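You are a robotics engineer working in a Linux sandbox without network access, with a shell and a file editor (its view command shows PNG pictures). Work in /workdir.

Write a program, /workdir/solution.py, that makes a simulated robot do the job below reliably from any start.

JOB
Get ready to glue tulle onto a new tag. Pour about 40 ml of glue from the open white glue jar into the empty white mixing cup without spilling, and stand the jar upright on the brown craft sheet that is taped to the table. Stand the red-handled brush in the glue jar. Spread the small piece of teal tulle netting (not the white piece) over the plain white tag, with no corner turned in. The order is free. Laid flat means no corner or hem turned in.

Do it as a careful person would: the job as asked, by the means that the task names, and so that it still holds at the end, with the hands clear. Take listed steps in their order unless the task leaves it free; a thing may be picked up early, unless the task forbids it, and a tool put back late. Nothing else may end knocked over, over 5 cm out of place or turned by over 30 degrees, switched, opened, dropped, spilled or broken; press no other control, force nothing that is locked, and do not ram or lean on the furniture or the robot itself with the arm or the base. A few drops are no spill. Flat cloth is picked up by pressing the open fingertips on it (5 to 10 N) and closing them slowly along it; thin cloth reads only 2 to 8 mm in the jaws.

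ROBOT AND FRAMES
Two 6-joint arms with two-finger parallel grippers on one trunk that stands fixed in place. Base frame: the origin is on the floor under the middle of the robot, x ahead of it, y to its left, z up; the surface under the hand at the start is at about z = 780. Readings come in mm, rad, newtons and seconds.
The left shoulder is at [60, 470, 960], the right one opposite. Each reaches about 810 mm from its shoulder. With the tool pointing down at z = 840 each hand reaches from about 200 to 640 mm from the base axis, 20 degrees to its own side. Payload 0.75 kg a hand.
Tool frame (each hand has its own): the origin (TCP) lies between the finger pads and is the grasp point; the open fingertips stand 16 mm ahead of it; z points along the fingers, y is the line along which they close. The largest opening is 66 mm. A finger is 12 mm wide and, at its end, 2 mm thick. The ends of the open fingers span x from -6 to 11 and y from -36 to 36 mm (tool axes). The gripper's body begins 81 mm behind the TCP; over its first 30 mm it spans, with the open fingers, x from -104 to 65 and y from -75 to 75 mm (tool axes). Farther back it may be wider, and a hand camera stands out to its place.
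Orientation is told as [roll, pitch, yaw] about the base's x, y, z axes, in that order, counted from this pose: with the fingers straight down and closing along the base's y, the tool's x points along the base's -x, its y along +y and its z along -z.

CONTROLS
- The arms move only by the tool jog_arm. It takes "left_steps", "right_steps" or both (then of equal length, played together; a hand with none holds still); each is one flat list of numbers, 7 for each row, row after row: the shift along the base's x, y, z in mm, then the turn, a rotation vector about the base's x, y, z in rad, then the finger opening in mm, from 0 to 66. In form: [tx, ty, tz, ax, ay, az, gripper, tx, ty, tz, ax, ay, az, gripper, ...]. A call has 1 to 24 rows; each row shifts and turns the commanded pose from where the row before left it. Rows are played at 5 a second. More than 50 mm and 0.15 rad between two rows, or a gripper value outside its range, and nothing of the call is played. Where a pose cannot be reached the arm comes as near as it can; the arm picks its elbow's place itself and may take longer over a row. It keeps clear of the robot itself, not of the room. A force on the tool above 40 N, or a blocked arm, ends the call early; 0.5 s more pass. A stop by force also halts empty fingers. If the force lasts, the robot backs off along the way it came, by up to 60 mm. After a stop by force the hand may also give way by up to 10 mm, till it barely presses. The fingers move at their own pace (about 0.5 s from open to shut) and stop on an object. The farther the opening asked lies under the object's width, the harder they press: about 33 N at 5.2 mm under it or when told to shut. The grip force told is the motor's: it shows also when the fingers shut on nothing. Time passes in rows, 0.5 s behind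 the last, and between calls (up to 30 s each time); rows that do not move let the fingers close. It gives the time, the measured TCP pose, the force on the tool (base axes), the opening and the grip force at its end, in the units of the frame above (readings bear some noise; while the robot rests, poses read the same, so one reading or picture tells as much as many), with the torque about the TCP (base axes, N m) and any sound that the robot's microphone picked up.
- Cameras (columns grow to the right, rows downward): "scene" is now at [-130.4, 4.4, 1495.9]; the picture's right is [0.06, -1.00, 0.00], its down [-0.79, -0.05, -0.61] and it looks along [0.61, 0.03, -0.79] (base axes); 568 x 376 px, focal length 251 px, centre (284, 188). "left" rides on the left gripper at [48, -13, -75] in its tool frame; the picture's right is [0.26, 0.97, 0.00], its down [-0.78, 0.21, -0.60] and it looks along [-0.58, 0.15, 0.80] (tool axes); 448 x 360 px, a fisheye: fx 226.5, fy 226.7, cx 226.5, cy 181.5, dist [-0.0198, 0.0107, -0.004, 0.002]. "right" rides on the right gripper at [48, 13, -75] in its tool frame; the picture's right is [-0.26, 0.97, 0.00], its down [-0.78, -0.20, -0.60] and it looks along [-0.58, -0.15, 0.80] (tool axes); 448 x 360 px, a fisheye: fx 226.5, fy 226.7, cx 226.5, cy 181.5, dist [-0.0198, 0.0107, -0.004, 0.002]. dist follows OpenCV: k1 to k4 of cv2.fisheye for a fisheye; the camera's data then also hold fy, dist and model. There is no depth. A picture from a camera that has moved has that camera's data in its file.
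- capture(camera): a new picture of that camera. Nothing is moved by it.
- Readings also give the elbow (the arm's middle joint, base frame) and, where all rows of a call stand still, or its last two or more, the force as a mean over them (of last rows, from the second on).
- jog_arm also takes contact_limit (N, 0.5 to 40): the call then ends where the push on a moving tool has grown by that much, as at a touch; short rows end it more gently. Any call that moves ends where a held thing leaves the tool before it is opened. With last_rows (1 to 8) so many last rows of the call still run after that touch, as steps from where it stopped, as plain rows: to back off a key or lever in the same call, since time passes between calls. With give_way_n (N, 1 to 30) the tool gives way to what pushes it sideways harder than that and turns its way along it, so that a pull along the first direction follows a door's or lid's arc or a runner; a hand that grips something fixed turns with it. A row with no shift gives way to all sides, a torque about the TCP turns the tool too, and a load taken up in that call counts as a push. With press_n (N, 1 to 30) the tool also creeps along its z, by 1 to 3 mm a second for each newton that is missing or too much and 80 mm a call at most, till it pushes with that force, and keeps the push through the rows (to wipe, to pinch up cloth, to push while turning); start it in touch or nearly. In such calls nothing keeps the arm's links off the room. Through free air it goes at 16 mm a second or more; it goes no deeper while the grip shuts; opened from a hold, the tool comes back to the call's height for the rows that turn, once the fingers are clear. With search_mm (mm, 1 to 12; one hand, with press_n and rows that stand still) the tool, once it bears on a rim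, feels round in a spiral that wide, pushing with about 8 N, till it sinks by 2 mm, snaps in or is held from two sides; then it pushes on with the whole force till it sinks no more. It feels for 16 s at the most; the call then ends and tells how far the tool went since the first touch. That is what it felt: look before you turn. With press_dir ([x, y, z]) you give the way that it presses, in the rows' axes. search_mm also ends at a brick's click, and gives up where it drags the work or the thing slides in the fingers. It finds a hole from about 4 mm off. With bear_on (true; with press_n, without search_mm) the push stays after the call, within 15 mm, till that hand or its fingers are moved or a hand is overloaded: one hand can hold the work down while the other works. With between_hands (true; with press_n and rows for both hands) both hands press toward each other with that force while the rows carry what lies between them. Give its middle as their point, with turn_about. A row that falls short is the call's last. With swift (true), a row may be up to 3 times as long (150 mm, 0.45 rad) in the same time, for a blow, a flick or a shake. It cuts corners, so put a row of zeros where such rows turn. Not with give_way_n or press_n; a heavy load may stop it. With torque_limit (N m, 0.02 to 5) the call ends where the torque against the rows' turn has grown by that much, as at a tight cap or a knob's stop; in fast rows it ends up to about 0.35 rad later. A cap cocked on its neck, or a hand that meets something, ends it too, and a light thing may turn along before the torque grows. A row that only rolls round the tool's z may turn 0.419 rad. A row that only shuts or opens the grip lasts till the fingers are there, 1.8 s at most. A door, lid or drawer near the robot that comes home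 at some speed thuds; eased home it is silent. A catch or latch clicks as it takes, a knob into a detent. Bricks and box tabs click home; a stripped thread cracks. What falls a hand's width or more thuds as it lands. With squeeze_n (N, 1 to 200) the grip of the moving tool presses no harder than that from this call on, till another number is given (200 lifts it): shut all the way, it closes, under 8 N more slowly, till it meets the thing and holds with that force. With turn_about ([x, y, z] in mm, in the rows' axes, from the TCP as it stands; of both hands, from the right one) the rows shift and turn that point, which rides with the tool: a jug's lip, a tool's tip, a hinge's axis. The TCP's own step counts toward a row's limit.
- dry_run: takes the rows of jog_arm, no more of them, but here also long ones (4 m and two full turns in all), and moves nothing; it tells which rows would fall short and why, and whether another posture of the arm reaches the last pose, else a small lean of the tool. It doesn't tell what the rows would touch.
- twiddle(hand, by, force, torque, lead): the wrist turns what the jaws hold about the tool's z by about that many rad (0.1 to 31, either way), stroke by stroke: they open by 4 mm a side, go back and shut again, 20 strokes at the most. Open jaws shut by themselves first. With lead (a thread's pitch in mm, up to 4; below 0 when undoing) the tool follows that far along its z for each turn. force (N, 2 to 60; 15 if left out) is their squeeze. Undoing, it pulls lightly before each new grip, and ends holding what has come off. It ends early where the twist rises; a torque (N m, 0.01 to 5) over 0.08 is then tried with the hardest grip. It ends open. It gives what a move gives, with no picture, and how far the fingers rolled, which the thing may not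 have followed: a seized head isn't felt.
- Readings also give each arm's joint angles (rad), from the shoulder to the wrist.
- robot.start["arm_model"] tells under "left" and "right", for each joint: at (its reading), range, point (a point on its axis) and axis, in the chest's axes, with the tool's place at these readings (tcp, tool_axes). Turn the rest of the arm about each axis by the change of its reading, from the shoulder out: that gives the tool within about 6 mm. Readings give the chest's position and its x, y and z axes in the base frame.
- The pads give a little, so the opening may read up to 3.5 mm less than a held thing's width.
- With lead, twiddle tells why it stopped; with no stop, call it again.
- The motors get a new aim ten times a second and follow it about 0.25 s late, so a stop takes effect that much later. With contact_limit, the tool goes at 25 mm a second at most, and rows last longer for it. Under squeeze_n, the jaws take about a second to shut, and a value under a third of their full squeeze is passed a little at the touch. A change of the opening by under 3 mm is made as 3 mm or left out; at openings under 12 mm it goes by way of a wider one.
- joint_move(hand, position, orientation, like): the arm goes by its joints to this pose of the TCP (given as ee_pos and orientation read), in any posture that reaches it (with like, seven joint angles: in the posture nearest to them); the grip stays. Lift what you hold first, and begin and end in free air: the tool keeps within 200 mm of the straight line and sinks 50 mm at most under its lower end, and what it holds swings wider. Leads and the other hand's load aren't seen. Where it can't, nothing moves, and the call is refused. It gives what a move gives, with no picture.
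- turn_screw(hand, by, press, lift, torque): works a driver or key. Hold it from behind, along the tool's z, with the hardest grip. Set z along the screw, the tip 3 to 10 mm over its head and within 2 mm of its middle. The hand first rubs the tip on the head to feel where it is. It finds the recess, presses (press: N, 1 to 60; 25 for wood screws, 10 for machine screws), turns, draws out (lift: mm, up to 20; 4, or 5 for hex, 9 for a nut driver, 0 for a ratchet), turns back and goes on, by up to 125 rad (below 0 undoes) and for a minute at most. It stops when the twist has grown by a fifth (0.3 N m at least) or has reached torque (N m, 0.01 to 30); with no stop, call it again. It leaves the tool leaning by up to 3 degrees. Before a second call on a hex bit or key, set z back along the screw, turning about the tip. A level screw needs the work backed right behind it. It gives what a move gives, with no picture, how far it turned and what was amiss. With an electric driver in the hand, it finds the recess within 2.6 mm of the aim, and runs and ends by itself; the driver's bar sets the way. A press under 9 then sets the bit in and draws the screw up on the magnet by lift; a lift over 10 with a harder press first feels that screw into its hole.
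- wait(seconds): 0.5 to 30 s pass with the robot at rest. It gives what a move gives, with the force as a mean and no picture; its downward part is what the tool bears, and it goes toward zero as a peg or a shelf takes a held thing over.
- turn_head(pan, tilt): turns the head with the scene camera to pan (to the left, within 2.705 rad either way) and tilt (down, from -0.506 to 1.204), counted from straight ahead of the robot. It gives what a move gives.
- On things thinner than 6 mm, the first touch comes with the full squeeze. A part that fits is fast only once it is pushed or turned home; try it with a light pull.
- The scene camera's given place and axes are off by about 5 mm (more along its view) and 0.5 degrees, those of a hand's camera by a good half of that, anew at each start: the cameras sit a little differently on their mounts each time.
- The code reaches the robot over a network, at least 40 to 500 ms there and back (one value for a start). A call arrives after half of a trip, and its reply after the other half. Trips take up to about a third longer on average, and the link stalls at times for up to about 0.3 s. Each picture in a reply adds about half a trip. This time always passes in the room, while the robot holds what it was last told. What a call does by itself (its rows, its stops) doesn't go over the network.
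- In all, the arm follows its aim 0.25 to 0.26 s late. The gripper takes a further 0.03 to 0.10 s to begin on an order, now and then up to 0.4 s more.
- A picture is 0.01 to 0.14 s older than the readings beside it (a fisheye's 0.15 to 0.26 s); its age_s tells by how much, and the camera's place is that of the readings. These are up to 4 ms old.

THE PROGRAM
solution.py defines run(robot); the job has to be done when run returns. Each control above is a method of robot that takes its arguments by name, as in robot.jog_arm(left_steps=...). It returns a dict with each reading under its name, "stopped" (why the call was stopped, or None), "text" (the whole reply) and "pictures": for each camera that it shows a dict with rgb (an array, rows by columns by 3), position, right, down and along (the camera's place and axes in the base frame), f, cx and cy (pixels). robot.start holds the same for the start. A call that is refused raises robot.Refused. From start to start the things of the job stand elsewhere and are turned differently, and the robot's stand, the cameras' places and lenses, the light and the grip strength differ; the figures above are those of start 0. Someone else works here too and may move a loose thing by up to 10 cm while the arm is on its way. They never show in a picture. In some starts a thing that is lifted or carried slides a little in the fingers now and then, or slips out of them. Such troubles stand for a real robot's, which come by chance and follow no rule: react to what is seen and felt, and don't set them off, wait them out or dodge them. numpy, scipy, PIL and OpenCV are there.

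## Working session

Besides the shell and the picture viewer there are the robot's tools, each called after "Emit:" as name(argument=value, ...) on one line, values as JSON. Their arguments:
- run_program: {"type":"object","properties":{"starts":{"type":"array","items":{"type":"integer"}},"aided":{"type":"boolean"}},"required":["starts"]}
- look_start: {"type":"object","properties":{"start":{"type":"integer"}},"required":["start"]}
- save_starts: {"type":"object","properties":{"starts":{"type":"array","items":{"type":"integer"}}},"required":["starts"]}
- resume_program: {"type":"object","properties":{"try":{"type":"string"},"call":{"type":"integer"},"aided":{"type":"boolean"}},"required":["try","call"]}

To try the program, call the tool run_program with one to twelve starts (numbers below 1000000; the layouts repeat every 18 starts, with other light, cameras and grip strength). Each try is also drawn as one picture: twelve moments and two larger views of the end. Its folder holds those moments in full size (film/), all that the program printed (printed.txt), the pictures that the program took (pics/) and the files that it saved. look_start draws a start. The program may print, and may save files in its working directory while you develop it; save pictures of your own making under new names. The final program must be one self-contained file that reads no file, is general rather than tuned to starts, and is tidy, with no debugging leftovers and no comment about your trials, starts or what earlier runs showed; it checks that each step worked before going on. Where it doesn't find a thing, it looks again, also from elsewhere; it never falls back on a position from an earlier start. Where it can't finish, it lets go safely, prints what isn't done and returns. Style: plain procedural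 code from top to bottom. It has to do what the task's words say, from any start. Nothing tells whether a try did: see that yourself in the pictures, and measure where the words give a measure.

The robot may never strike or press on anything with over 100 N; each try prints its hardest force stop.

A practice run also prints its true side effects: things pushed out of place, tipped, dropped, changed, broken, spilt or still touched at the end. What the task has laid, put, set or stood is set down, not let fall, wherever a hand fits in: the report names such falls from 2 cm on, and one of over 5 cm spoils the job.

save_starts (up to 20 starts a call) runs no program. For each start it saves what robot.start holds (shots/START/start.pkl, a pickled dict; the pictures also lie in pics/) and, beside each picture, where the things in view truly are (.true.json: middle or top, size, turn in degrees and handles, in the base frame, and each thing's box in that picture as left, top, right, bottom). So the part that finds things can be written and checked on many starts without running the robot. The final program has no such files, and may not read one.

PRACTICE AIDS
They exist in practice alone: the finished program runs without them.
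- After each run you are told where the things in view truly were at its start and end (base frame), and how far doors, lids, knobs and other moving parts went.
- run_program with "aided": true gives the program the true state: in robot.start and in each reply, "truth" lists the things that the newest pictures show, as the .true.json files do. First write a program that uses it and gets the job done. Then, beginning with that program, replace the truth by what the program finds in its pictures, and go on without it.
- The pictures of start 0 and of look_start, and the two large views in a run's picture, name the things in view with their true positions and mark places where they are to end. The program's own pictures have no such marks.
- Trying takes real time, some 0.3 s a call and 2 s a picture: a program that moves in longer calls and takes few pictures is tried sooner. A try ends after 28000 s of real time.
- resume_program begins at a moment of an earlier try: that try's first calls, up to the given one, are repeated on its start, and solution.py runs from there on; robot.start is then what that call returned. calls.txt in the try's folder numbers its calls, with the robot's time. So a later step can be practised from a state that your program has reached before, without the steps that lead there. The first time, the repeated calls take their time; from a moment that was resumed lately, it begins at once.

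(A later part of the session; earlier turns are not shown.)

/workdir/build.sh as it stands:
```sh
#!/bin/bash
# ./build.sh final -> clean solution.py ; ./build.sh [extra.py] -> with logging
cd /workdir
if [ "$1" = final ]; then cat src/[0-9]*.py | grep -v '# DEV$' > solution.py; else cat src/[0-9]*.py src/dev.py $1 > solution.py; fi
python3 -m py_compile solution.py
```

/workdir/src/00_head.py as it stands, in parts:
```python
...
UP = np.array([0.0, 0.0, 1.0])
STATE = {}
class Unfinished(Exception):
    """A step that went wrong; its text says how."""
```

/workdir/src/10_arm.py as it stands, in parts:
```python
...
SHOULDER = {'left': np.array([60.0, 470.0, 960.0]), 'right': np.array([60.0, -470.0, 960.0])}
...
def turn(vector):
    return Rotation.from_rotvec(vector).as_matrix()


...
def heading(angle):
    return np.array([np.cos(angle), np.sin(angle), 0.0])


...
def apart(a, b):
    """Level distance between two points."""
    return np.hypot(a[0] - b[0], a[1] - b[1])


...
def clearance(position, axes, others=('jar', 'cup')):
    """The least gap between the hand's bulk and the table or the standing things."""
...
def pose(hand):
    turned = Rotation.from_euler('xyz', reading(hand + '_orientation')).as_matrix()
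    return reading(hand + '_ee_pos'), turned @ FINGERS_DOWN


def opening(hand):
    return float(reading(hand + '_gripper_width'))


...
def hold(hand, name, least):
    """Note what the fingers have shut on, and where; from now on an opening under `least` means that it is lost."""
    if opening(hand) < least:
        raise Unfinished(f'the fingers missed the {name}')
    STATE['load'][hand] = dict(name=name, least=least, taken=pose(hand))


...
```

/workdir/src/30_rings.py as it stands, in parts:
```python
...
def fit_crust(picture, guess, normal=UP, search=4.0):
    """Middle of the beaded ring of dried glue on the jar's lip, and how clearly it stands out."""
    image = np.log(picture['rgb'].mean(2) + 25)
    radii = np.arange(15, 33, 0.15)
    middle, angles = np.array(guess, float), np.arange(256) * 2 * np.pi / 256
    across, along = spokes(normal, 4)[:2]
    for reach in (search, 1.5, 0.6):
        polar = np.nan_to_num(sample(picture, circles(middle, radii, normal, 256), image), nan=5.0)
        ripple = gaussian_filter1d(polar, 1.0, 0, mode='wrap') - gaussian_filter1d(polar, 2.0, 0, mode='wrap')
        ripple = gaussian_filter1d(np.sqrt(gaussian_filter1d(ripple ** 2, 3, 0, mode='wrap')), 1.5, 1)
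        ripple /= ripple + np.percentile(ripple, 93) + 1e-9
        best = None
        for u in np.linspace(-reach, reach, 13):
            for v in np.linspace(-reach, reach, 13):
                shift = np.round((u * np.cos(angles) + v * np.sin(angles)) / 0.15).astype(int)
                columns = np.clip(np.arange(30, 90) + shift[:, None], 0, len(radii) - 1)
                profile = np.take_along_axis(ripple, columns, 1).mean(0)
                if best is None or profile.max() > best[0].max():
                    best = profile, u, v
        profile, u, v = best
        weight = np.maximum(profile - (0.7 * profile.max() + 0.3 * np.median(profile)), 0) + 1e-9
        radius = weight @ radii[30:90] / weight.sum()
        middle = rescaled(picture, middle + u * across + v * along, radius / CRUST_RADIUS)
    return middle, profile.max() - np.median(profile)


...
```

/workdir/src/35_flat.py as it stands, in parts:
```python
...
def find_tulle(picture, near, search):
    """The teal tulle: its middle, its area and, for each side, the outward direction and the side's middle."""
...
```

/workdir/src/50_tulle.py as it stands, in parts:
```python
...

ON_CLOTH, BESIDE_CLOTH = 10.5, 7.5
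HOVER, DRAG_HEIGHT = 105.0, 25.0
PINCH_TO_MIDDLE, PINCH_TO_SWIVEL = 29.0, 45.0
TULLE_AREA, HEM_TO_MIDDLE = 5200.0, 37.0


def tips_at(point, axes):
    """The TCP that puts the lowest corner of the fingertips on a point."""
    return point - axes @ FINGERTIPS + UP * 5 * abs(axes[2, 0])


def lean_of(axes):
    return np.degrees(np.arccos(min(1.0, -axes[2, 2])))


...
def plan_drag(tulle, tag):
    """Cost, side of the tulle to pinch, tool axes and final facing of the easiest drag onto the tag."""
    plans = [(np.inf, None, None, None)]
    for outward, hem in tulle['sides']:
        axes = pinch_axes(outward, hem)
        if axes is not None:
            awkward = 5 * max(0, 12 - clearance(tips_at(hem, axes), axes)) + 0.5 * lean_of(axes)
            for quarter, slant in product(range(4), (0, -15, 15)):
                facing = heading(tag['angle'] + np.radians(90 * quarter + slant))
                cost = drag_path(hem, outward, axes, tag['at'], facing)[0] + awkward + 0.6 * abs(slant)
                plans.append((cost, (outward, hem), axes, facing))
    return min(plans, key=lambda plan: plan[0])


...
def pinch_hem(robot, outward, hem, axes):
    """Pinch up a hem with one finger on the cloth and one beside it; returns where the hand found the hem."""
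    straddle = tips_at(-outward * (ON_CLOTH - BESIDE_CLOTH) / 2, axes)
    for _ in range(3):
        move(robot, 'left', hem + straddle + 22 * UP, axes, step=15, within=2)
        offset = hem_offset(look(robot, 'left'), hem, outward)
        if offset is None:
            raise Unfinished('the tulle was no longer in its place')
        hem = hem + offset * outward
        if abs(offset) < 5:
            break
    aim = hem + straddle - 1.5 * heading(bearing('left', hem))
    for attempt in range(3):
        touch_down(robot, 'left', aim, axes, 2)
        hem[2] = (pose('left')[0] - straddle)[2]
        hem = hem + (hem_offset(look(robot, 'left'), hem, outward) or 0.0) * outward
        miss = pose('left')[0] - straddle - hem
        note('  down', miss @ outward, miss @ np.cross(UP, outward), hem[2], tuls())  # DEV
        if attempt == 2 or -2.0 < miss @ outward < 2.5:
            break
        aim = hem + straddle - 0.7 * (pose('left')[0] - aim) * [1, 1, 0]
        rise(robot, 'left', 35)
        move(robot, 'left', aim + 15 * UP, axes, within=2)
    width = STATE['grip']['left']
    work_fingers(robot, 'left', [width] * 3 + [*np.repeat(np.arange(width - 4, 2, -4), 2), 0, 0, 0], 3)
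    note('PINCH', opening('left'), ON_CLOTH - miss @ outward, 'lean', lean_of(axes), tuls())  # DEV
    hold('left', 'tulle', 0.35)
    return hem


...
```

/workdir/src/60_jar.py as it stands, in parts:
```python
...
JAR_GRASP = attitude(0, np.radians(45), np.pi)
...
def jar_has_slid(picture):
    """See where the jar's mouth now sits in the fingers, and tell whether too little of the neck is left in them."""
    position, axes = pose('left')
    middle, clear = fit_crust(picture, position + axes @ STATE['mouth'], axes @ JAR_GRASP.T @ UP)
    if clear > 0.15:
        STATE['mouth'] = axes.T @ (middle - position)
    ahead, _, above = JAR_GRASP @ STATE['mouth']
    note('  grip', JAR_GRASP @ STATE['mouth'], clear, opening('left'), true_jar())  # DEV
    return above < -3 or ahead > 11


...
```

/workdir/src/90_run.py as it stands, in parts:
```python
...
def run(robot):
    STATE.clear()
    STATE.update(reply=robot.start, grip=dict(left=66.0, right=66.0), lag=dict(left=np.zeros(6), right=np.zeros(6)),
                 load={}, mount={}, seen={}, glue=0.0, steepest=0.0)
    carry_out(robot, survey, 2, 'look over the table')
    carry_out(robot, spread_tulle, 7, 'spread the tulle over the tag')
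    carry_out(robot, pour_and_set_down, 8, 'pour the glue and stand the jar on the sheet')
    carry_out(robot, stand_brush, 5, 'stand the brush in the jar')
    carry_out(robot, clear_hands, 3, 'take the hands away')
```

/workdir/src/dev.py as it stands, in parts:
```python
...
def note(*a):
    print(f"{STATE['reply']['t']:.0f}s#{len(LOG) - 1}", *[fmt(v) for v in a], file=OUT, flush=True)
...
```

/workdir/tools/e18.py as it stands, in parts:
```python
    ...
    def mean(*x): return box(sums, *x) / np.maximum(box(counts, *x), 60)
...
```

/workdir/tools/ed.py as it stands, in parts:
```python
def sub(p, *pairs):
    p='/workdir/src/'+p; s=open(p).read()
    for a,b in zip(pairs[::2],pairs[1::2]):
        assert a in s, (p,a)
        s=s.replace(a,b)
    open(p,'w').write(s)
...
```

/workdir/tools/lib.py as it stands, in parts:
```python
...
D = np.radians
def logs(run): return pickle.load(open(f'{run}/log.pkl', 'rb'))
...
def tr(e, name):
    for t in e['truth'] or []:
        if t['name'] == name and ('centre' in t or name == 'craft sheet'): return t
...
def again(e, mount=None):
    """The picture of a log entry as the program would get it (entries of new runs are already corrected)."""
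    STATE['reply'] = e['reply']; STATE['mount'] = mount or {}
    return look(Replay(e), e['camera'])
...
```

```bash
cd /workdir && cat tools/show.py | head -30; python3 tools/show.py 4 0.8 027s72:39-41,44,46-48,52-55,56
```

```text
exec(open('/workdir/tools/lib.py').read())
# show.py cols scale run:idx,idx run:idx ...
cols, sc = int(sys.argv[1]), float(sys.argv[2]); ims = []
for a in sys.argv[3:]:
    run, idx = a.split(':'); L = logs('/workdir/runs/' + run.replace('s', '_start'))
    ks = []
    for w in idx.split(','):
        ks += list(range(*map(int, w.split('-')))) if '-' in w else [int(w)]
    for k in ks:
        if k < len(L): ims.append(label(cv2.resize(L[k]['pic']['rgb'], None, fx=sc, fy=sc, interpolation=cv2.INTER_AREA if sc < 1 else cv2.INTER_CUBIC), f"{run}#{k} {L[k]['tag'].split('<')[0]}"))
tile(ims, cols)
```

View /workdir/view/a.png

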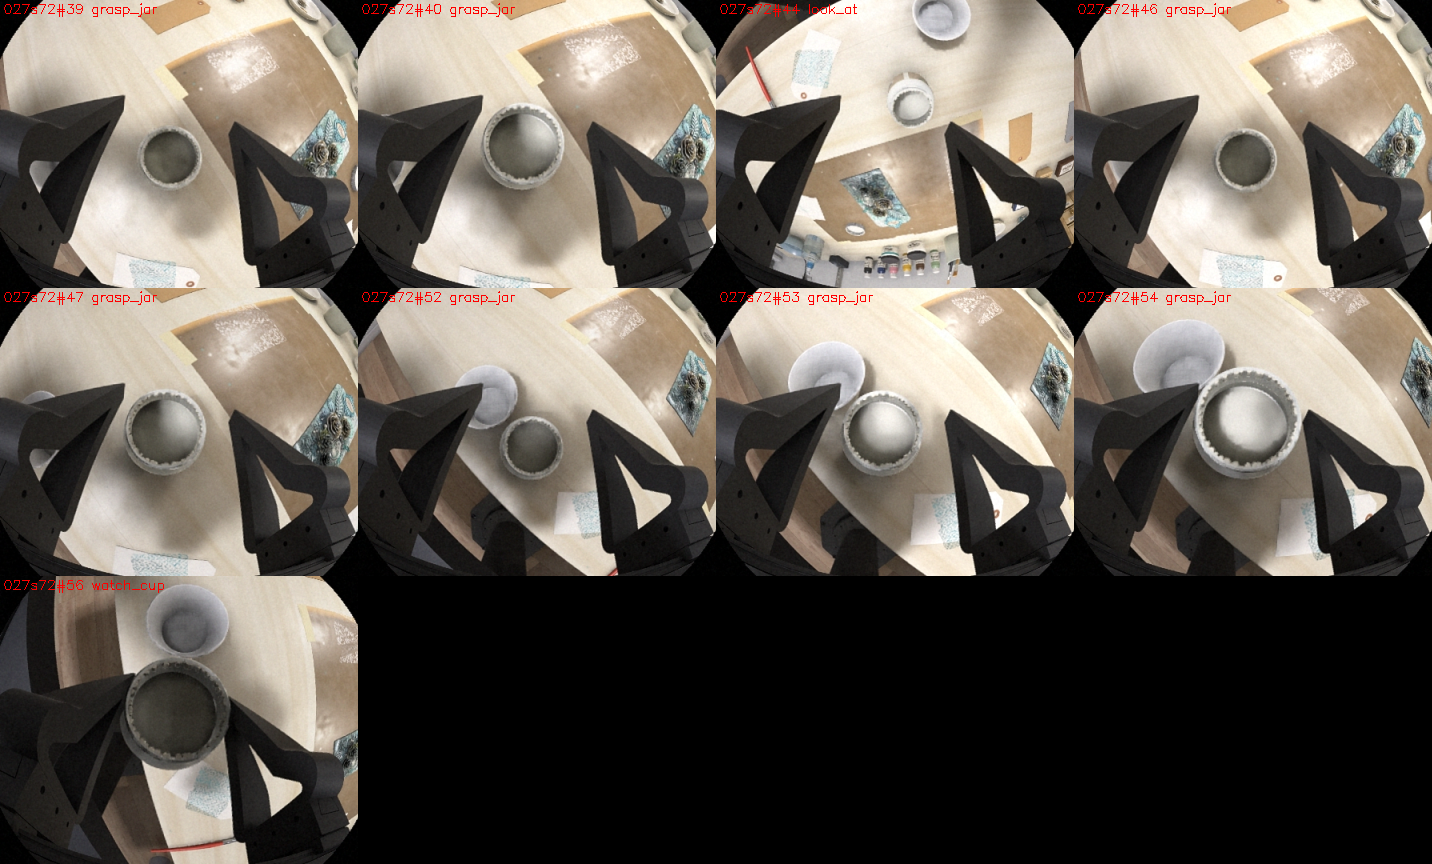

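```bash
cd /workdir && python3 tools/show.py 4 0.8 027s72:54-59,63,69,72-75 && cp view/a.png view/b.png; grep -H "jar shut" runs/02[567]_start*/dev.txt | cut -c6-90 | awk '{printf "%s %s %s %s %s %s\n", substr($1,1,11),$4,$5,$6,$7,$8}' | paste - - -
```

```text
025_start36 54.5 [31.7] [0.95 -1.20 -4.2]	025_start37 53.1 [33.1] [-0.30 0.34 -4.5]	025_start38 54.4 [20.0] [-1.67 1.51 -3.6]
025_start39 54.9 [31.1] [-0.78 -0.04 -4.6]	025_start40 53.3 [32.7] [-1.47 -2.11 -2.38]	025_start41 53.4 [30.3] [-2.26 -2.94 -4.1]
025_start42 53.6 [25.9] [-0.60 -1.78 -3.9]	025_start47 54.2 [32.1] [-0.86 -0.64 -4.9]	025_start47 53.9 [33.3] [-1.92 -1.79 -2.74]
025_start48 53.9 [23.1] [-1.27 0.90 -4.9]	025_start53 53.7 [32.4] [0.00 -0.09 -3.8]	026_start54 55.6 [27.6] [-1.43 -1.08 -4.7]
026_start57 53.4 [32.7] [-0.98 0.93 -5.0]	026_start58 53.6 [33.2] [-2.29 0.78 -3.8]	026_start61 54.0 [25.9] [-1.60 0.44 -5.4]
026_start62 53.6 [26.9] [-1.71 0.94 -2.92]	026_start63 54.0 [23.6] [-0.11 -1.59 -5.7]	026_start64 55.0 [32.2] [0.31 -0.30 -5.6]
026_start65 53.8 [32.5] [-1.54 -0.70 -4.0]	026_start66 54.6 [26.4] [-1.46 -1.91 -4.9]	026_start67 54.0 [21.3] [-0.21 2.19 -3.1]
026_start68 53.8 [30.1] [-2.22 -1.59 -2.45]	026_start69 53.6 [32.9] [-1.53 -0.57 -6.0]	027_start70 54.0 [32.8] [-1.68 3.6 -4.1]
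027_start71 53.7 [32.8] [0.48 1.83 -3.7]	027_start72 54.2 [22.9] [-2.22 -1.68 -2.54]	027_start72 55.5 [22.2] [-1.11 -0.53 -5.3]
027_start72 54.3 [21.7] [0.18 -1.60 -4.5]	027_start73 54.0 [32.3] [-0.58 0.43 -3.2]	027_start74 54.5 [19.2] [-1.46 -0.37 -4.2]
027_start75 53.9 [28.4] [-1.23 2.20 -4.7]	027_start77 53.8 [30.0] [0.19 -1.69 -4.9]	027_start77 53.8 [29.7] [-0.83 0.81 -4.7]
027_start78 55.4 [27.7] [0.33 1.44 -5.5]	027_start81 54.1 [30.3] [-2.26 1.80 -3.8]	027_start83 53.7 [33.1] [-1.67 -0.15 -5.5]
027_start84 52.9 [26.1] [-0.25 1.26 -3.5]	027_start87 54.0 [33.4] [-1.88 -0.99 -4.2]	
```

View /workdir/view/b.png

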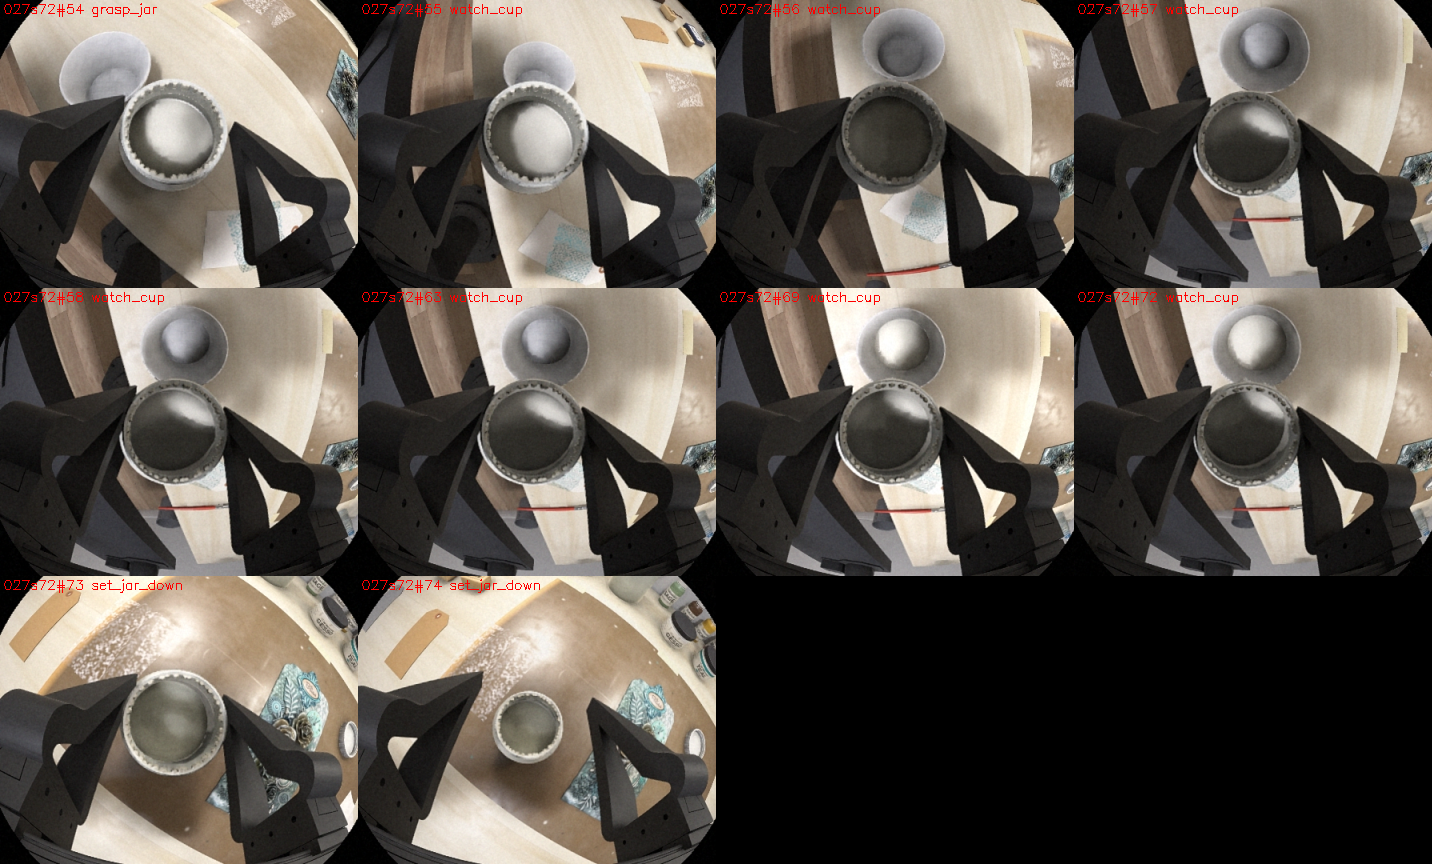

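```bash
cd /workdir && cat > tools/grips.py <<'EOF'
import sys,glob,re
for d in sorted(sum([glob.glob(f'/workdir/runs/{r}_start*') for r in sys.argv[1:]],[])):
    out=''; last=None
    for l in open(d+'/dev.txt'):
        w=l.split(None,1)[1].strip() if ' ' in l else ''
        if w.startswith('jar shut'): out+=' SHUT '+' '.join(w.split()[2:4])+':'; n=0
        elif w.startswith('grip'):
            m=re.match(r'grip \[(.*?)\] (\S+) (\S+) .*tilt (\d+)',w)
            if not m: continue
            v=[round(float(x)) for x in m.group(1).split()]; n+=1
            s=f" {v[0]},{v[2]}/{m.group(2)[2:]}/{m.group(3)}/{m.group(4)}"
            if n in (1,3): out+=s
            prev,last=last,s
        elif w.startswith('jar down'): out+=' ..'+prev+last
        elif w.startswith('PORTION'): top=w.split()[1]
    print(d[-11:],out,'max',top)
EOF
python3 tools/grips.py 025 026 027
```

```text
025_start36  SHUT 54.5 [31.7]: 0,4/30/53.6/4 1,3/30/53.6/48 .. 0,4/28/53.6/47 -1,3/32/53.4/4 max 65.0
025_start37  SHUT 53.1 [33.1]: -1,4/31/53.1/1 -1,4/25/53.1/44 .. -1,4/26/53.1/43 -1,-1/25/53.1/4 max 70.8
025_start38  SHUT 54.4 [20.0]: 2,4/29/54.1/1 3,3/25/54.1/47 .. 2,4/24/53.9/45 1,4/27/53.9/2 max 68.1
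025_start39  SHUT 54.9 [31.1]: 2,6/31/54.3/2 3,4/29/54.3/47 .. 2,4/29/54.0/47 1,5/26/54.0/3 max 66.6
025_start40  SHUT 53.3 [32.7]: 1,2/28/53.3/1 1,3/29/53.3/44 .. 0,2/23/53.1/35 0,2/28/53.1/10 max 77.3
025_start41  SHUT 53.4 [30.3]: 2,4/28/53.4/1 2,4/27/53.4/46 .. 1,4/27/53.2/45 2,4/31/53.2/1 max 68.9
025_start42  SHUT 53.6 [25.9]: 0,4/29/53.2/2 0,5/22/53.2/45 .. 0,4/23/53.2/44 1,4/31/53.2/2 max 70.7
025_start47  SHUT 54.2 [32.1]: SHUT 53.9 [33.3]: 2,3/27/53.9/0 2,3/24/53.9/45 .. 2,2/26/53.5/44 2,3/32/53.5/2 max 69.1
025_start48  SHUT 53.9 [23.1]: 1,4/24/53.9/0 0,3/22/53.3/42 .. -2,4/23/53.3/38 1,-1/30/53.3/6 max 74.3
025_start53  SHUT 53.7 [32.4]: 1,4/30/53.7/4 2,3/23/53.7/46 .. 2,4/24/53.4/46 0,2/27/53.4/0 max 67.9
026_start54  SHUT 55.6 [27.6]: 1,3/30/53.9/4 2,3/27/53.9/47 .. 1,2/27/53.8/47 1,3/31/53.8/4 max 65.2
026_start57  SHUT 53.4 [32.7]: 1,6/33/53.0/2 2,5/28/53.0/47 .. 1,6/26/53.0/46 1,5/26/53.0/3 max 67.2
026_start58  SHUT 53.6 [33.2]: 2,4/31/53.6/2 2,4/28/53.3/46 .. 1,3/28/53.3/45 3,3/31/53.3/1 max 67.4
026_start61  SHUT 54.0 [25.9]: 1,6/29/53.7/1 2,4/25/53.7/46 .. 2,5/22/53.5/45 2,4/27/53.5/2 max 68.0
026_start62  SHUT 53.6 [26.9]: 3,3/30/53.6/1 3,3/22/53.6/45 .. 3,2/23/53.6/44 2,2/28/53.4/2 max 69.1
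026_start63  SHUT 54.0 [23.6]: 0,6/32/53.8/2 1,4/24/53.5/47 .. 0,4/23/53.5/47 0,5/27/53.2/1 max 66.0
026_start64  SHUT 55.0 [32.2]: 0,4/30/53.8/2 -1,3/23/53.4/46 .. -1,2/25/53.0/44 -2,2/30/53.0/2 max 70.2
026_start65  SHUT 53.8 [32.5]: 2,4/26/53.1/3 0,5/23/52.7/45 .. -1,4/24/52.6/44 -4,3/24/51.1/8 max 69.8
026_start66  SHUT 54.6 [26.4]: 2,4/24/53.9/2 2,4/26/53.9/47 .. 1,4/25/53.5/46 2,3/31/53.5/3 max 67.0
026_start67  SHUT 54.0 [21.3]: 0,3/34/53.6/3 1,2/25/53.6/45 .. 1,2/23/53.6/43 0,3/24/53.6/3 max 71.5
026_start68  SHUT 53.8 [30.1]: 2,3/27/53.8/1 2,3/25/53.8/46 .. 1,3/25/53.5/44 1,3/31/53.5/3 max 69.1
026_start69  SHUT 53.6 [32.9]: 1,6/29/53.6/1 2,4/25/53.6/46 .. 1,5/22/53.6/46 2,5/27/53.6/1 max 66.3
027_start70  SHUT 54.0 [32.8]: 2,5/29/53.6/1 3,4/27/53.6/47 .. 3,4/25/53.6/46 2,4/27/53.6/5 max 65.9
027_start71  SHUT 53.7 [32.8]: 0,4/27/53.5/4 1,3/24/53.4/47 .. 0,4/25/53.4/46 0,3/26/53.4/1 max 67.5
027_start72  SHUT 54.2 [22.9]: SHUT 55.5 [22.2]: SHUT 54.3 [21.7]: 0,5/29/54.0/2 0,4/07/51.7/40 .. 0,4/08/51.2/36 -7,3/25/51.2/10 max 71.5
027_start73  SHUT 54.0 [32.3]: 1,4/28/53.4/4 3,2/25/53.4/45 .. 2,2/25/53.4/44 1,-4/27/53.1/3 max 68.9
027_start74  SHUT 54.5 [19.2]: 2,6/30/53.8/0 3,5/23/53.8/46 .. 2,4/23/53.6/45 2,5/23/53.6/3 max 68.9
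027_start75  SHUT 53.9 [28.4]: 1,4/32/53.9/1 2,3/27/53.9/46 .. 2,3/28/53.6/46 1,4/27/53.6/3 max 67.7
027_start77  SHUT 53.8 [30.0]: SHUT 53.8 [29.7]: 2,4/28/53.8/1 1,4/25/53.8/47 .. -1,4/23/53.3/43 0,2/30/53.3/3 max 70.0
027_start78  SHUT 55.4 [27.7]: 0,4/30/53.6/4 0,4/26/53.6/47 .. -1,3/25/53.4/46 -1,4/31/53.4/3 max 67.6
027_start81  SHUT 54.1 [30.3]: 2,4/31/54.1/1 4,3/26/54.0/46 .. 3,3/26/54.0/45 2,3/25/54.0/1 max 68.4
027_start83  SHUT 53.7 [33.1]: 1,5/28/53.4/1 2,5/28/53.4/46 .. 1,5/29/53.4/45 2,5/31/53.4/2 max 66.8
027_start84  SHUT 52.9 [26.1]: 0,3/25/52.9/1 -1,4/26/52.6/45 .. -1,4/27/52.4/43 -1,3/31/52.1/4 max 70.6
027_start87  SHUT 54.0 [33.4]: 2,5/33/54.0/0 3,4/27/54.0/46 .. 2,4/26/53.6/44 1,4/27/53.6/2 max 67.7
```

```bash
cd /workdir && cat tools/lib.py | head -40; cat > /tmp/t1.py <<'EOF'
exec(open('/workdir/tools/lib.py').read())
for run in ('027_start72','027_start73','025_start40','027_start74'):
    L=logs('/workdir/runs/'+run)
    for i,e in enumerate(L):
        if not e['tag'].startswith(('watch_cup','set_jar_down')) or (i%3 and run!='027_start72'): continue
        STATE['reply']=e['reply']; pic=e['pic']; position,axes=pose('left')
        m=e['state']['mouth']; out=[]
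        for s in (4,8,11):
            mid,clear=fit_crust(pic,position+axes@m,axes@JAR_GRASP.T@UP,s)
            out.append((np.round(JAR_GRASP@axes.T@(mid-position),1).tolist(),round(float(clear),2)))
        print(run[-2:],i,out)
EOF
python3 /tmp/t1.py
```

```text
import glob, pickle, sys, os, json
for f in sorted(glob.glob('/workdir/src/[0-9]*.py')): exec(compile(open(f).read(), f, 'exec'))
np.set_printoptions(precision=1, suppress=True, linewidth=200)
D = np.radians
def logs(run): return pickle.load(open(f'{run}/log.pkl', 'rb'))
def rpose(r, h): return np.array(r[h + '_ee_pos'], float), Rotation.from_euler('xyz', r[h + '_orientation']).as_matrix() @ FINGERS_DOWN
def tr(e, name):
    for t in e['truth'] or []:
        if t['name'] == name and ('centre' in t or name == 'craft sheet'): return t
def u8(a): return np.clip(np.nan_to_num(a), 0, 255).astype(np.uint8)
def tile(ims, cols, name='view/a.png', bgr=False):
    ims = [u8(i) if i.ndim == 3 else np.dstack([u8(i)] * 3) for i in ims]
    h = max(i.shape[0] for i in ims); w = max(i.shape[1] for i in ims)
    ims = [cv2.copyMakeBorder(i, 0, h - i.shape[0], 0, w - i.shape[1], 0) for i in ims]
    while len(ims) % cols: ims.append(np.zeros_like(ims[0]))
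    out = np.vstack([np.hstack(ims[i:i + cols]) for i in range(0, len(ims), cols)])
    cv2.imwrite('/workdir/' + name, out if bgr else out[:, :, ::-1])
def label(im, s):
    im = np.ascontiguousarray(u8(im)); cv2.putText(im, str(s), (3, 13), 0, 0.45, (255, 0, 0), 1); return im
def dots(im, uv, col=(255, 0, 0), r=1):
    for u in np.reshape(uv, (-1, 2)):
        if np.isfinite(u).all() and np.abs(u).max() < 5000: cv2.circle(im, (int(round(u[0] * 16)), int(round(u[1] * 16))), int(r * 16), col, -1, cv2.LINE_AA, 4)
    return im

class Replay:
    def __init__(s, e): s.e = e
    def capture(s, camera): return {'pictures': {camera: s.e['pic']}}
def again(e, mount=None):
    """The picture of a log entry as the program would get it (entries of new runs are already corrected)."""
    STATE['reply'] = e['reply']; STATE['mount'] = mount or {}
    return look(Replay(e), e['camera'])
def rgb(pic, P): return sample(pic, P, pic['rgb'])
def note(*a): pass
def compare(*a): return ''
STATE.update(seen={}, load={}, mount={})
72 55 [([0.1, -0.7, 4.6], 0.29), ([0.2, -0.5, 4.7], 0.29), ([0.1, -0.5, 4.7], 0.29)]
72 56 [([-0.1, -0.4, 4.5], 0.24), ([-0.1, -0.4, 4.5], 0.24), ([-0.1, -0.4, 4.5], 0.24)]
72 57 [([-3.6, 1.1, 19.9], 0.07), ([-3.6, 1.1, 19.9], 0.07), ([-11.9, -0.7, 17.2], 0.06)]
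72 58 [([-3.7, 1.2, 17.8], 0.07), ([-5.4, -0.4, 3.0], 0.2), ([-13.1, -0.9, 21.4], 0.06)]
72 59 [([-3.6, 1.5, 19.5], 0.06), ([-3.5, 1.5, 19.6], 0.06), ([-13.1, -1.1, 21.2], 0.06)]
72 60 [([-3.6, 1.1, 20.1], 0.06), ([-3.9, 1.0, 17.7], 0.07), ([-12.5, -1.0, 19.5], 0.07)]
72 61 [([-3.8, 1.1, 18.4], 0.07), ([-5.6, -0.7, 2.9], 0.23), ([-12.0, -0.7, 17.5], 0.08)]
72 62 [([-4.0, 0.8, 18.1], 0.07), ([-5.8, -0.8, 2.9], 0.22), ([-13.1, -1.2, 20.2], 0.08)]
72 63 [([-4.3, 0.8, 17.9], 0.07), ([-5.9, -0.9, 3.1], 0.22), ([-12.2, -1.0, 17.7], 0.08)]
72 64 [([-3.7, 0.9, 18.7], 0.07), ([-5.6, -0.7, 2.8], 0.21), ([-5.6, -0.9, 2.9], 0.21)]
72 65 [([-3.8, 0.9, 19.1], 0.07), ([-5.9, -1.0, 2.9], 0.22), ([-5.7, -1.0, 2.9], 0.22)]
72 66 [([-3.8, 1.7, 22.6], 0.05), ([-5.8, -1.2, 3.0], 0.22), ([-5.9, -1.1, 3.0], 0.22)]
72 67 [([-3.9, 1.1, 17.4], 0.08), ([-5.5, -0.4, 2.5], 0.21), ([-5.6, -0.5, 2.5], 0.21)]
72 68 [([-3.5, 1.3, 20.6], 0.06), ([-5.6, -0.4, 2.7], 0.21), ([-5.6, -0.5, 2.7], 0.21)]
72 69 [([-4.0, 1.0, 18.7], 0.07), ([-5.8, -0.7, 2.8], 0.22), ([-5.8, -0.7, 2.8], 0.22)]
72 70 [([-4.7, 1.9, 20.0], 0.06), ([-7.3, -0.3, 2.0], 0.25), ([-7.3, -0.3, 2.1], 0.25)]
72 71 [([-5.0, 1.9, 20.0], 0.06), ([-7.5, -0.6, 2.1], 0.25), ([-7.5, -0.6, 2.1], 0.25)]
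72 72 [([-5.6, 1.1, 17.2], 0.08), ([-7.6, -0.7, 2.3], 0.26), ([-7.7, -0.7, 2.2], 0.26)]
72 73 [([-7.2, -1.2, 3.2], 0.25), ([-7.2, -1.2, 3.3], 0.25), ([-7.2, -1.2, 3.2], 0.25)]
72 74 [([-10.6, -4.1, 22.5], 0.04), ([-5.5, -8.3, 15.8], 0.05), ([-4.3, -7.4, 6.9], 0.06)]
73 21 [([1.4, -0.6, 3.1], 0.29), ([1.4, -0.6, 3.1], 0.29), ([1.4, -0.6, 3.1], 0.29)]
73 24 [([2.4, -0.3, 1.7], 0.26), ([2.4, -0.3, 1.7], 0.26), ([2.4, -0.3, 1.7], 0.26)]
73 27 [([2.3, -0.4, 2.0], 0.25), ([2.3, -0.4, 2.0], 0.25), ([2.3, -0.4, 2.0], 0.25)]
73 30 [([2.3, -0.4, 1.9], 0.24), ([2.3, -0.4, 1.9], 0.24), ([2.3, -0.4, 1.9], 0.24)]
73 33 [([2.0, -0.2, 2.0], 0.26), ([2.0, -0.2, 2.0], 0.26), ([2.0, -0.2, 2.0], 0.26)]
73 36 [([2.0, -0.4, 1.7], 0.25), ([2.0, -0.4, 1.7], 0.25), ([2.0, -0.4, 1.7], 0.25)]
73 39 [([-3.3, -1.8, 18.4], 0.04), ([-2.6, 11.0, 6.9], 0.04), ([-2.4, 11.2, 10.2], 0.04)]
40 27 [([1.4, 1.3, 2.4], 0.28), ([1.4, 1.2, 2.4], 0.28), ([1.4, 1.2, 2.4], 0.28)]
40 30 [([1.0, 1.5, 2.6], 0.25), ([1.1, 1.5, 2.7], 0.24), ([1.1, 1.5, 2.7], 0.24)]
40 33 [([1.1, 1.3, 2.1], 0.26), ([1.2, 1.5, 2.1], 0.26), ([1.2, 1.5, 2.1], 0.26)]
40 36 [([1.0, 1.0, 2.2], 0.28), ([1.0, 1.0, 2.2], 0.28), ([1.0, 1.0, 2.2], 0.28)]
40 39 [([0.6, 1.5, 2.3], 0.25), ([0.4, 1.4, 2.2], 0.24), ([0.4, 1.4, 2.2], 0.24)]
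40 42 [([-0.1, 1.5, 2.2], 0.23), ([-0.0, 1.5, 2.2], 0.23), ([-0.0, 1.5, 2.2], 0.23)]
40 45 [([-0.0, 1.6, 2.5], 0.24), ([-0.0, 1.6, 2.5], 0.24), ([-0.0, 1.6, 2.5], 0.24)]
40 48 [([0.1, 1.6, 2.2], 0.25), ([0.1, 1.6, 2.2], 0.25), ([0.1, 1.6, 2.2], 0.25)]
40 51 [([0.3, 2.1, 1.6], 0.28), ([0.3, 2.0, 1.7], 0.28), ([0.3, 2.0, 1.7], 0.28)]
74 24 [([2.4, -0.5, 5.6], 0.28), ([2.4, -0.5, 5.6], 0.28), ([2.4, -0.5, 5.6], 0.28)]
74 27 [([2.8, -0.7, 4.6], 0.24), ([2.8, -0.7, 4.6], 0.24), ([2.8, -0.7, 4.6], 0.24)]
74 30 [([2.3, -0.7, 4.6], 0.23), ([2.3, -0.7, 4.6], 0.23), ([2.3, -0.7, 4.6], 0.23)]
74 33 [([2.2, -1.0, 4.9], 0.22), ([2.2, -1.0, 4.9], 0.22), ([2.2, -1.0, 4.9], 0.22)]
74 36 [([2.2, -0.7, 4.5], 0.23), ([2.2, -0.7, 4.5], 0.23), ([2.2, -0.7, 4.5], 0.23)]
74 39 [([2.4, -0.6, 4.3], 0.23), ([2.4, -0.6, 4.3], 0.23), ([2.4, -0.6, 4.3], 0.23)]
74 42 [([3.4, -1.6, 14.9], 0.05), ([5.4, 3.4, 22.7], 0.04), ([5.4, 2.7, 20.6], 0.05)]
```

```bash
cd /workdir && cat > /tmp/p3.py <<'EOF'
exec(open('/workdir/tools/ed.py').read())
sub('30_rings.py',
"""        best = None
        for u in np.linspace(-reach, reach, 13):
            for v in np.linspace(-reach, reach, 13):
                shift = np.round((u * np.cos(angles) + v * np.sin(angles)) / 0.15).astype(int)
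                columns = np.clip(np.arange(30, 90) + shift[:, None], 0, len(radii) - 1)
                profile = np.take_along_axis(ripple, columns, 1).mean(0)
                if best is None or profile.max() > best[0].max():
                    best = profile, u, v
""","""        best = None
        for u, v in product(np.linspace(-reach, reach, max(13, int(3 * reach))), repeat=2):
            shift = np.round((u * np.cos(angles) + v * np.sin(angles)) / 0.15).astype(int)
            columns = np.clip(np.arange(30, 90) + shift[:, None], 0, len(radii) - 1)
            profile = np.take_along_axis(ripple, columns, 1).mean(0)
            if best is None or profile.max() > best[0].max():
                best = profile, u, v
""")
sub('60_jar.py',
"axes @ JAR_GRASP.T @ UP)", "axes @ JAR_GRASP.T @ UP, 8.0)")
sub('50_tulle.py',
'''    """Cost, side of the tulle to pinch, tool axes and final facing of the easiest drag onto the tag."""
''','''    """Cost, side to pinch, tool axes and final facing of the easiest drag onto the tag, by a hem on the hand's side."""
''',
"""            awkward = 5 * max(0, 12 - clearance(tips_at(hem, axes), axes)) + 0.5 * lean_of(axes)
""","""            cramped = max(0, 12 - clearance(tips_at(hem, axes), axes))
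            awkward = 5 * cramped + 0.5 * lean_of(axes) + 50 * (1 - outward[1])
""",
"TULLE_AREA, HEM_TO_MIDDLE = 5200.0, 37.0", "TULLE_AREA, HEM_TO_MIDDLE = 5200.0, 37.0\nPINCH_TILTS = np.radians([0.0, 0.0, 2.5, -2.0, 4.0])",
'''    """Pinch up a hem with one finger on the cloth and one beside it; returns where the hand found the hem."""
''','''    """Pinch up a hem with one finger on the cloth and one beside it; returns where the hand found the hem.

    The fingertips may not be as level as they read, so after each miss the next pinch is tilted a little.
    """
    axes = turn(np.cross(UP, outward) * PINCH_TILTS[STATE['missed pinches'] % len(PINCH_TILTS)]) @ axes
''',
"""    hold('left', 'tulle', 0.35)
""","""    STATE['missed pinches'] += opening('left') < CLOTH_WIDTH
    hold('left', 'tulle', CLOTH_WIDTH)
""",
"ON_CLOTH, BESIDE_CLOTH = 10.5, 7.5", "ON_CLOTH, BESIDE_CLOTH, CLOTH_WIDTH = 10.5, 7.5, 0.35",
"[0.0, 0.0, 2.5, -2.0, 4.0]", "[0.0, 2.5, -2.0, 4.0]",
"STATE['missed pinches'] %", "STATE['misses'] %", "STATE['missed pinches'] +=", "STATE['misses'] +=")
sub('90_run.py', "glue=0.0, steepest=0.0)", "misses=0, glue=0.0, steepest=0.0)")
EOF
python3 /tmp/p3.py; sed -i 's/for s in (4,8,11)/for s in (8,)/; s/for run in (.*):/for run in ("027_start72",):/' /tmp/t1.py; time python3 /tmp/t1.py | head -8
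cat > /tmp/t2.py <<'EOF'
exec(open('/workdir/tools/lib.py').read())
import re
for d in sorted(glob.glob('/workdir/runs/02[57]_start*')):
    L=logs(d); lines=open(d+'/dev.txt').read().split('\n')
    k=[int(re.match(r'\d+s#(\d+)',l).group(1)) for l in lines if re.match(r'\d+s#\d+ plan',l)][0]
    e=L[k]; 
    seen={}
    for n,N in (('jar','glue jar'),('cup','mixing cup'),('tag','white chipboard tag')):
        t=next(tr(x,N) for x in L if tr(x,N)); seen[n]=dict(at=np.array(t['centre'],float),angle=D(t['yaw']+90))
    STATE['seen']=seen
    tul=find_tulle(again(e),np.array(tr(e,'tulle piece')['centre'],float),100)
    out=[]
    for side in tul['sides']:
        c=plan_drag(dict(sides=[side]),seen['tag']); out.append(f"{np.round(side[0][:2],1).tolist()}:{c[0]:.0f}/{lean_of(c[2]) if c[1] else 0:.0f}")
    print(d[-11:],np.round(tul['at'][:2]),*out)
EOF
python3 /tmp/t2.py
```

```text
72 55 [([0.1, -0.5, 4.6], 0.29)]
72 56 [([-0.2, -0.5, 4.5], 0.25)]
72 57 [([-4.1, 1.0, 17.1], 0.07)]
72 58 [([-5.3, -0.4, 3.0], 0.2)]
72 59 [([-4.0, 0.9, 17.6], 0.07)]
72 60 [([-3.9, 1.0, 18.1], 0.07)]
72 61 [([-5.7, -0.6, 2.8], 0.23)]
72 62 [([-5.8, -0.8, 3.0], 0.23)]
025_start36 [439. -23.] [1.0, 0.2]:115/20 [-0.2, 1.0]:19/4 [-1.0, -0.2]:110/8 [0.2, -1.0]:inf/0
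025_start37 [443. -39.] [1.0, 0.1]:107/24 [-0.1, 1.0]:38/14 [-1.0, -0.1]:153/14 [0.1, -1.0]:inf/0
025_start38 [456. -34.] [0.9, 0.3]:81/22 [-0.3, 0.9]:31/22 [-0.9, -0.3]:186/16 [0.3, -0.9]:inf/0
025_start39 [385. -57.] [1.0, 0.1]:97/18 [-0.1, 1.0]:6/4 [-1.0, -0.1]:108/8 [0.1, -1.0]:inf/0
025_start40 [438. -13.] [1.0, 0.2]:83/16 [-0.2, 1.0]:22/0 [-1.0, -0.2]:145/6 [0.2, -1.0]:inf/0
025_start41 [490.  -0.] [1.0, 0.1]:178/28 [-0.1, 1.0]:55/12 [-1.0, -0.1]:128/14 [0.1, -1.0]:inf/0
025_start42 [439. -45.] [1.0, 0.1]:149/26 [-0.1, 1.0]:34/14 [-1.0, -0.1]:173/14 [0.1, -1.0]:inf/0
025_start47 [383. -58.] [1.0, 0.2]:108/16 [-0.2, 1.0]:35/4 [-1.0, -0.2]:143/8 [0.2, -1.0]:inf/0
025_start48 [385. -58.] [1.0, 0.2]:98/16 [-0.2, 1.0]:22/4 [-1.0, -0.2]:163/8 [0.2, -1.0]:inf/0
025_start53 [488. -38.] [1.0, 0.1]:105/38 [-0.1, 1.0]:21/30 [-1.0, -0.1]:147/22 [0.1, -1.0]:inf/0
027_start70 [447.  -0.] [1.0, 0.1]:162/18 [-0.1, 1.0]:41/0 [-1.0, -0.1]:97/4 [0.1, -1.0]:293/34
027_start71 [488. -37.] [1.0, 0.1]:105/38 [-0.1, 1.0]:20/28 [-1.0, -0.1]:146/22 [0.1, -1.0]:inf/0
027_start72 [516.  50.] [1.0, 0.1]:239/26 [-0.1, 1.0]:50/4 [-1.0, -0.1]:82/6 [0.1, -1.0]:198/30
027_start73 [441. -38.] [1.0, 0.1]:109/24 [-0.1, 1.0]:38/14 [-1.0, -0.1]:150/12 [0.1, -1.0]:inf/0
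027_start74 [465. -25.] [1.0, 0.2]:101/26 [-0.2, 1.0]:14/16 [-1.0, -0.2]:144/14 [0.2, -1.0]:inf/0
027_start75 [381. -59.] [1.0, 0.1]:98/18 [-0.1, 1.0]:6/4 [-1.0, -0.1]:107/8 [0.1, -1.0]:inf/0
027_start77 [490.  -1.] [1.0, 0.1]:179/28 [-0.1, 1.0]:56/14 [-1.0, -0.1]:127/14 [0.1, -1.0]:inf/0
027_start78 [441. -49.] [1.0, 0.1]:147/28 [-0.1, 1.0]:36/18 [-1.0, -0.1]:179/16 [0.1, -1.0]:inf/0
027_start81 [474.   9.] [0.9, 0.4]:88/16 [-0.4, 0.9]:33/4 [-0.9, -0.4]:157/8 [0.4, -0.9]:inf/0
027_start83 [384. -58.] [1.0, 0.1]:118/20 [-0.1, 1.0]:34/4 [-1.0, -0.1]:134/8 [0.1, -1.0]:inf/0
027_start84 [382. -67.] [1.0, 0.2]:99/18 [-0.2, 1.0]:26/8 [-1.0, -0.2]:174/10 [0.2, -1.0]:inf/0
027_start87 [440. -48.] [1.0, 0.1]:117/26 [-0.1, 1.0]:51/18 [-1.0, -0.1]:217/14 [0.1, -1.0]:inf/0
real	0m2.507s
user	0m2.571s
sys	0m0.132s
```

```bash
cd /workdir && cat > tools/e23.py <<'EOF'

plain_locate, plain_watch = locate, watch_cup
DONE = set(); RNG = []
def locate(robot, name, hand='left', azimuth=None, distance=215):
    found = plain_locate(robot, name, hand, azimuth, distance)
    if not RNG: RNG.append(np.random.default_rng(int(abs(STATE['reply']['t']) * 1000)))
    caller = sys._getframe(1).f_code.co_name
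    key = name
    ok = dict(tag='tag' not in DONE, tulle='tag' in DONE and 'dragged' in DONE, jar=True, cup='jar' in DONE and 'grasped' in DONE, brush='poured' in DONE).get(name)
    if name == 'jar' and 'jar' in DONE: DONE.add('grasped')
    if name == 'jar' and 'jar' not in DONE: DONE.add('grasped')
    if ok and key not in DONE and hand == 'left':
        DONE.add(key)
        for _ in range(200):
            shift = RNG[0].uniform(35, 100) * heading(RNG[0].uniform(0, 7))
            p = found['at'] + shift
            others = [STATE['seen'][o]['at'] for o in ('jar', 'cup', 'tag', 'tulle') if o != name and o in STATE['seen']]
            if 300 < p[0] < 510 and all(apart(p, o) > 115 for o in others) and apart(p, SHOULDER['left']) < max(600, apart(found['at'], SHOULDER['left'])): break
        else:
            shift = shift * 0
        found['at'] = found['at'] + shift
        note('FALSE', name, shift)
    return found
plain_check = check_tulle
def check_tulle(robot):
    DONE.add('dragged'); plain_check(robot)
def watch_cup(robot, rim, search):
    if STATE['glue'] > 12 and 'slid' not in DONE:
        DONE.add('slid'); raise Unfinished('FAKE slide')
    return plain_watch(robot, rim, search)
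plain_stand = stand_brush
def stand_brush(robot):
    DONE.add('poured'); plain_stand(robot)
EOF
./build.sh tools/e23.py && echo ok
```

```text
ok
```

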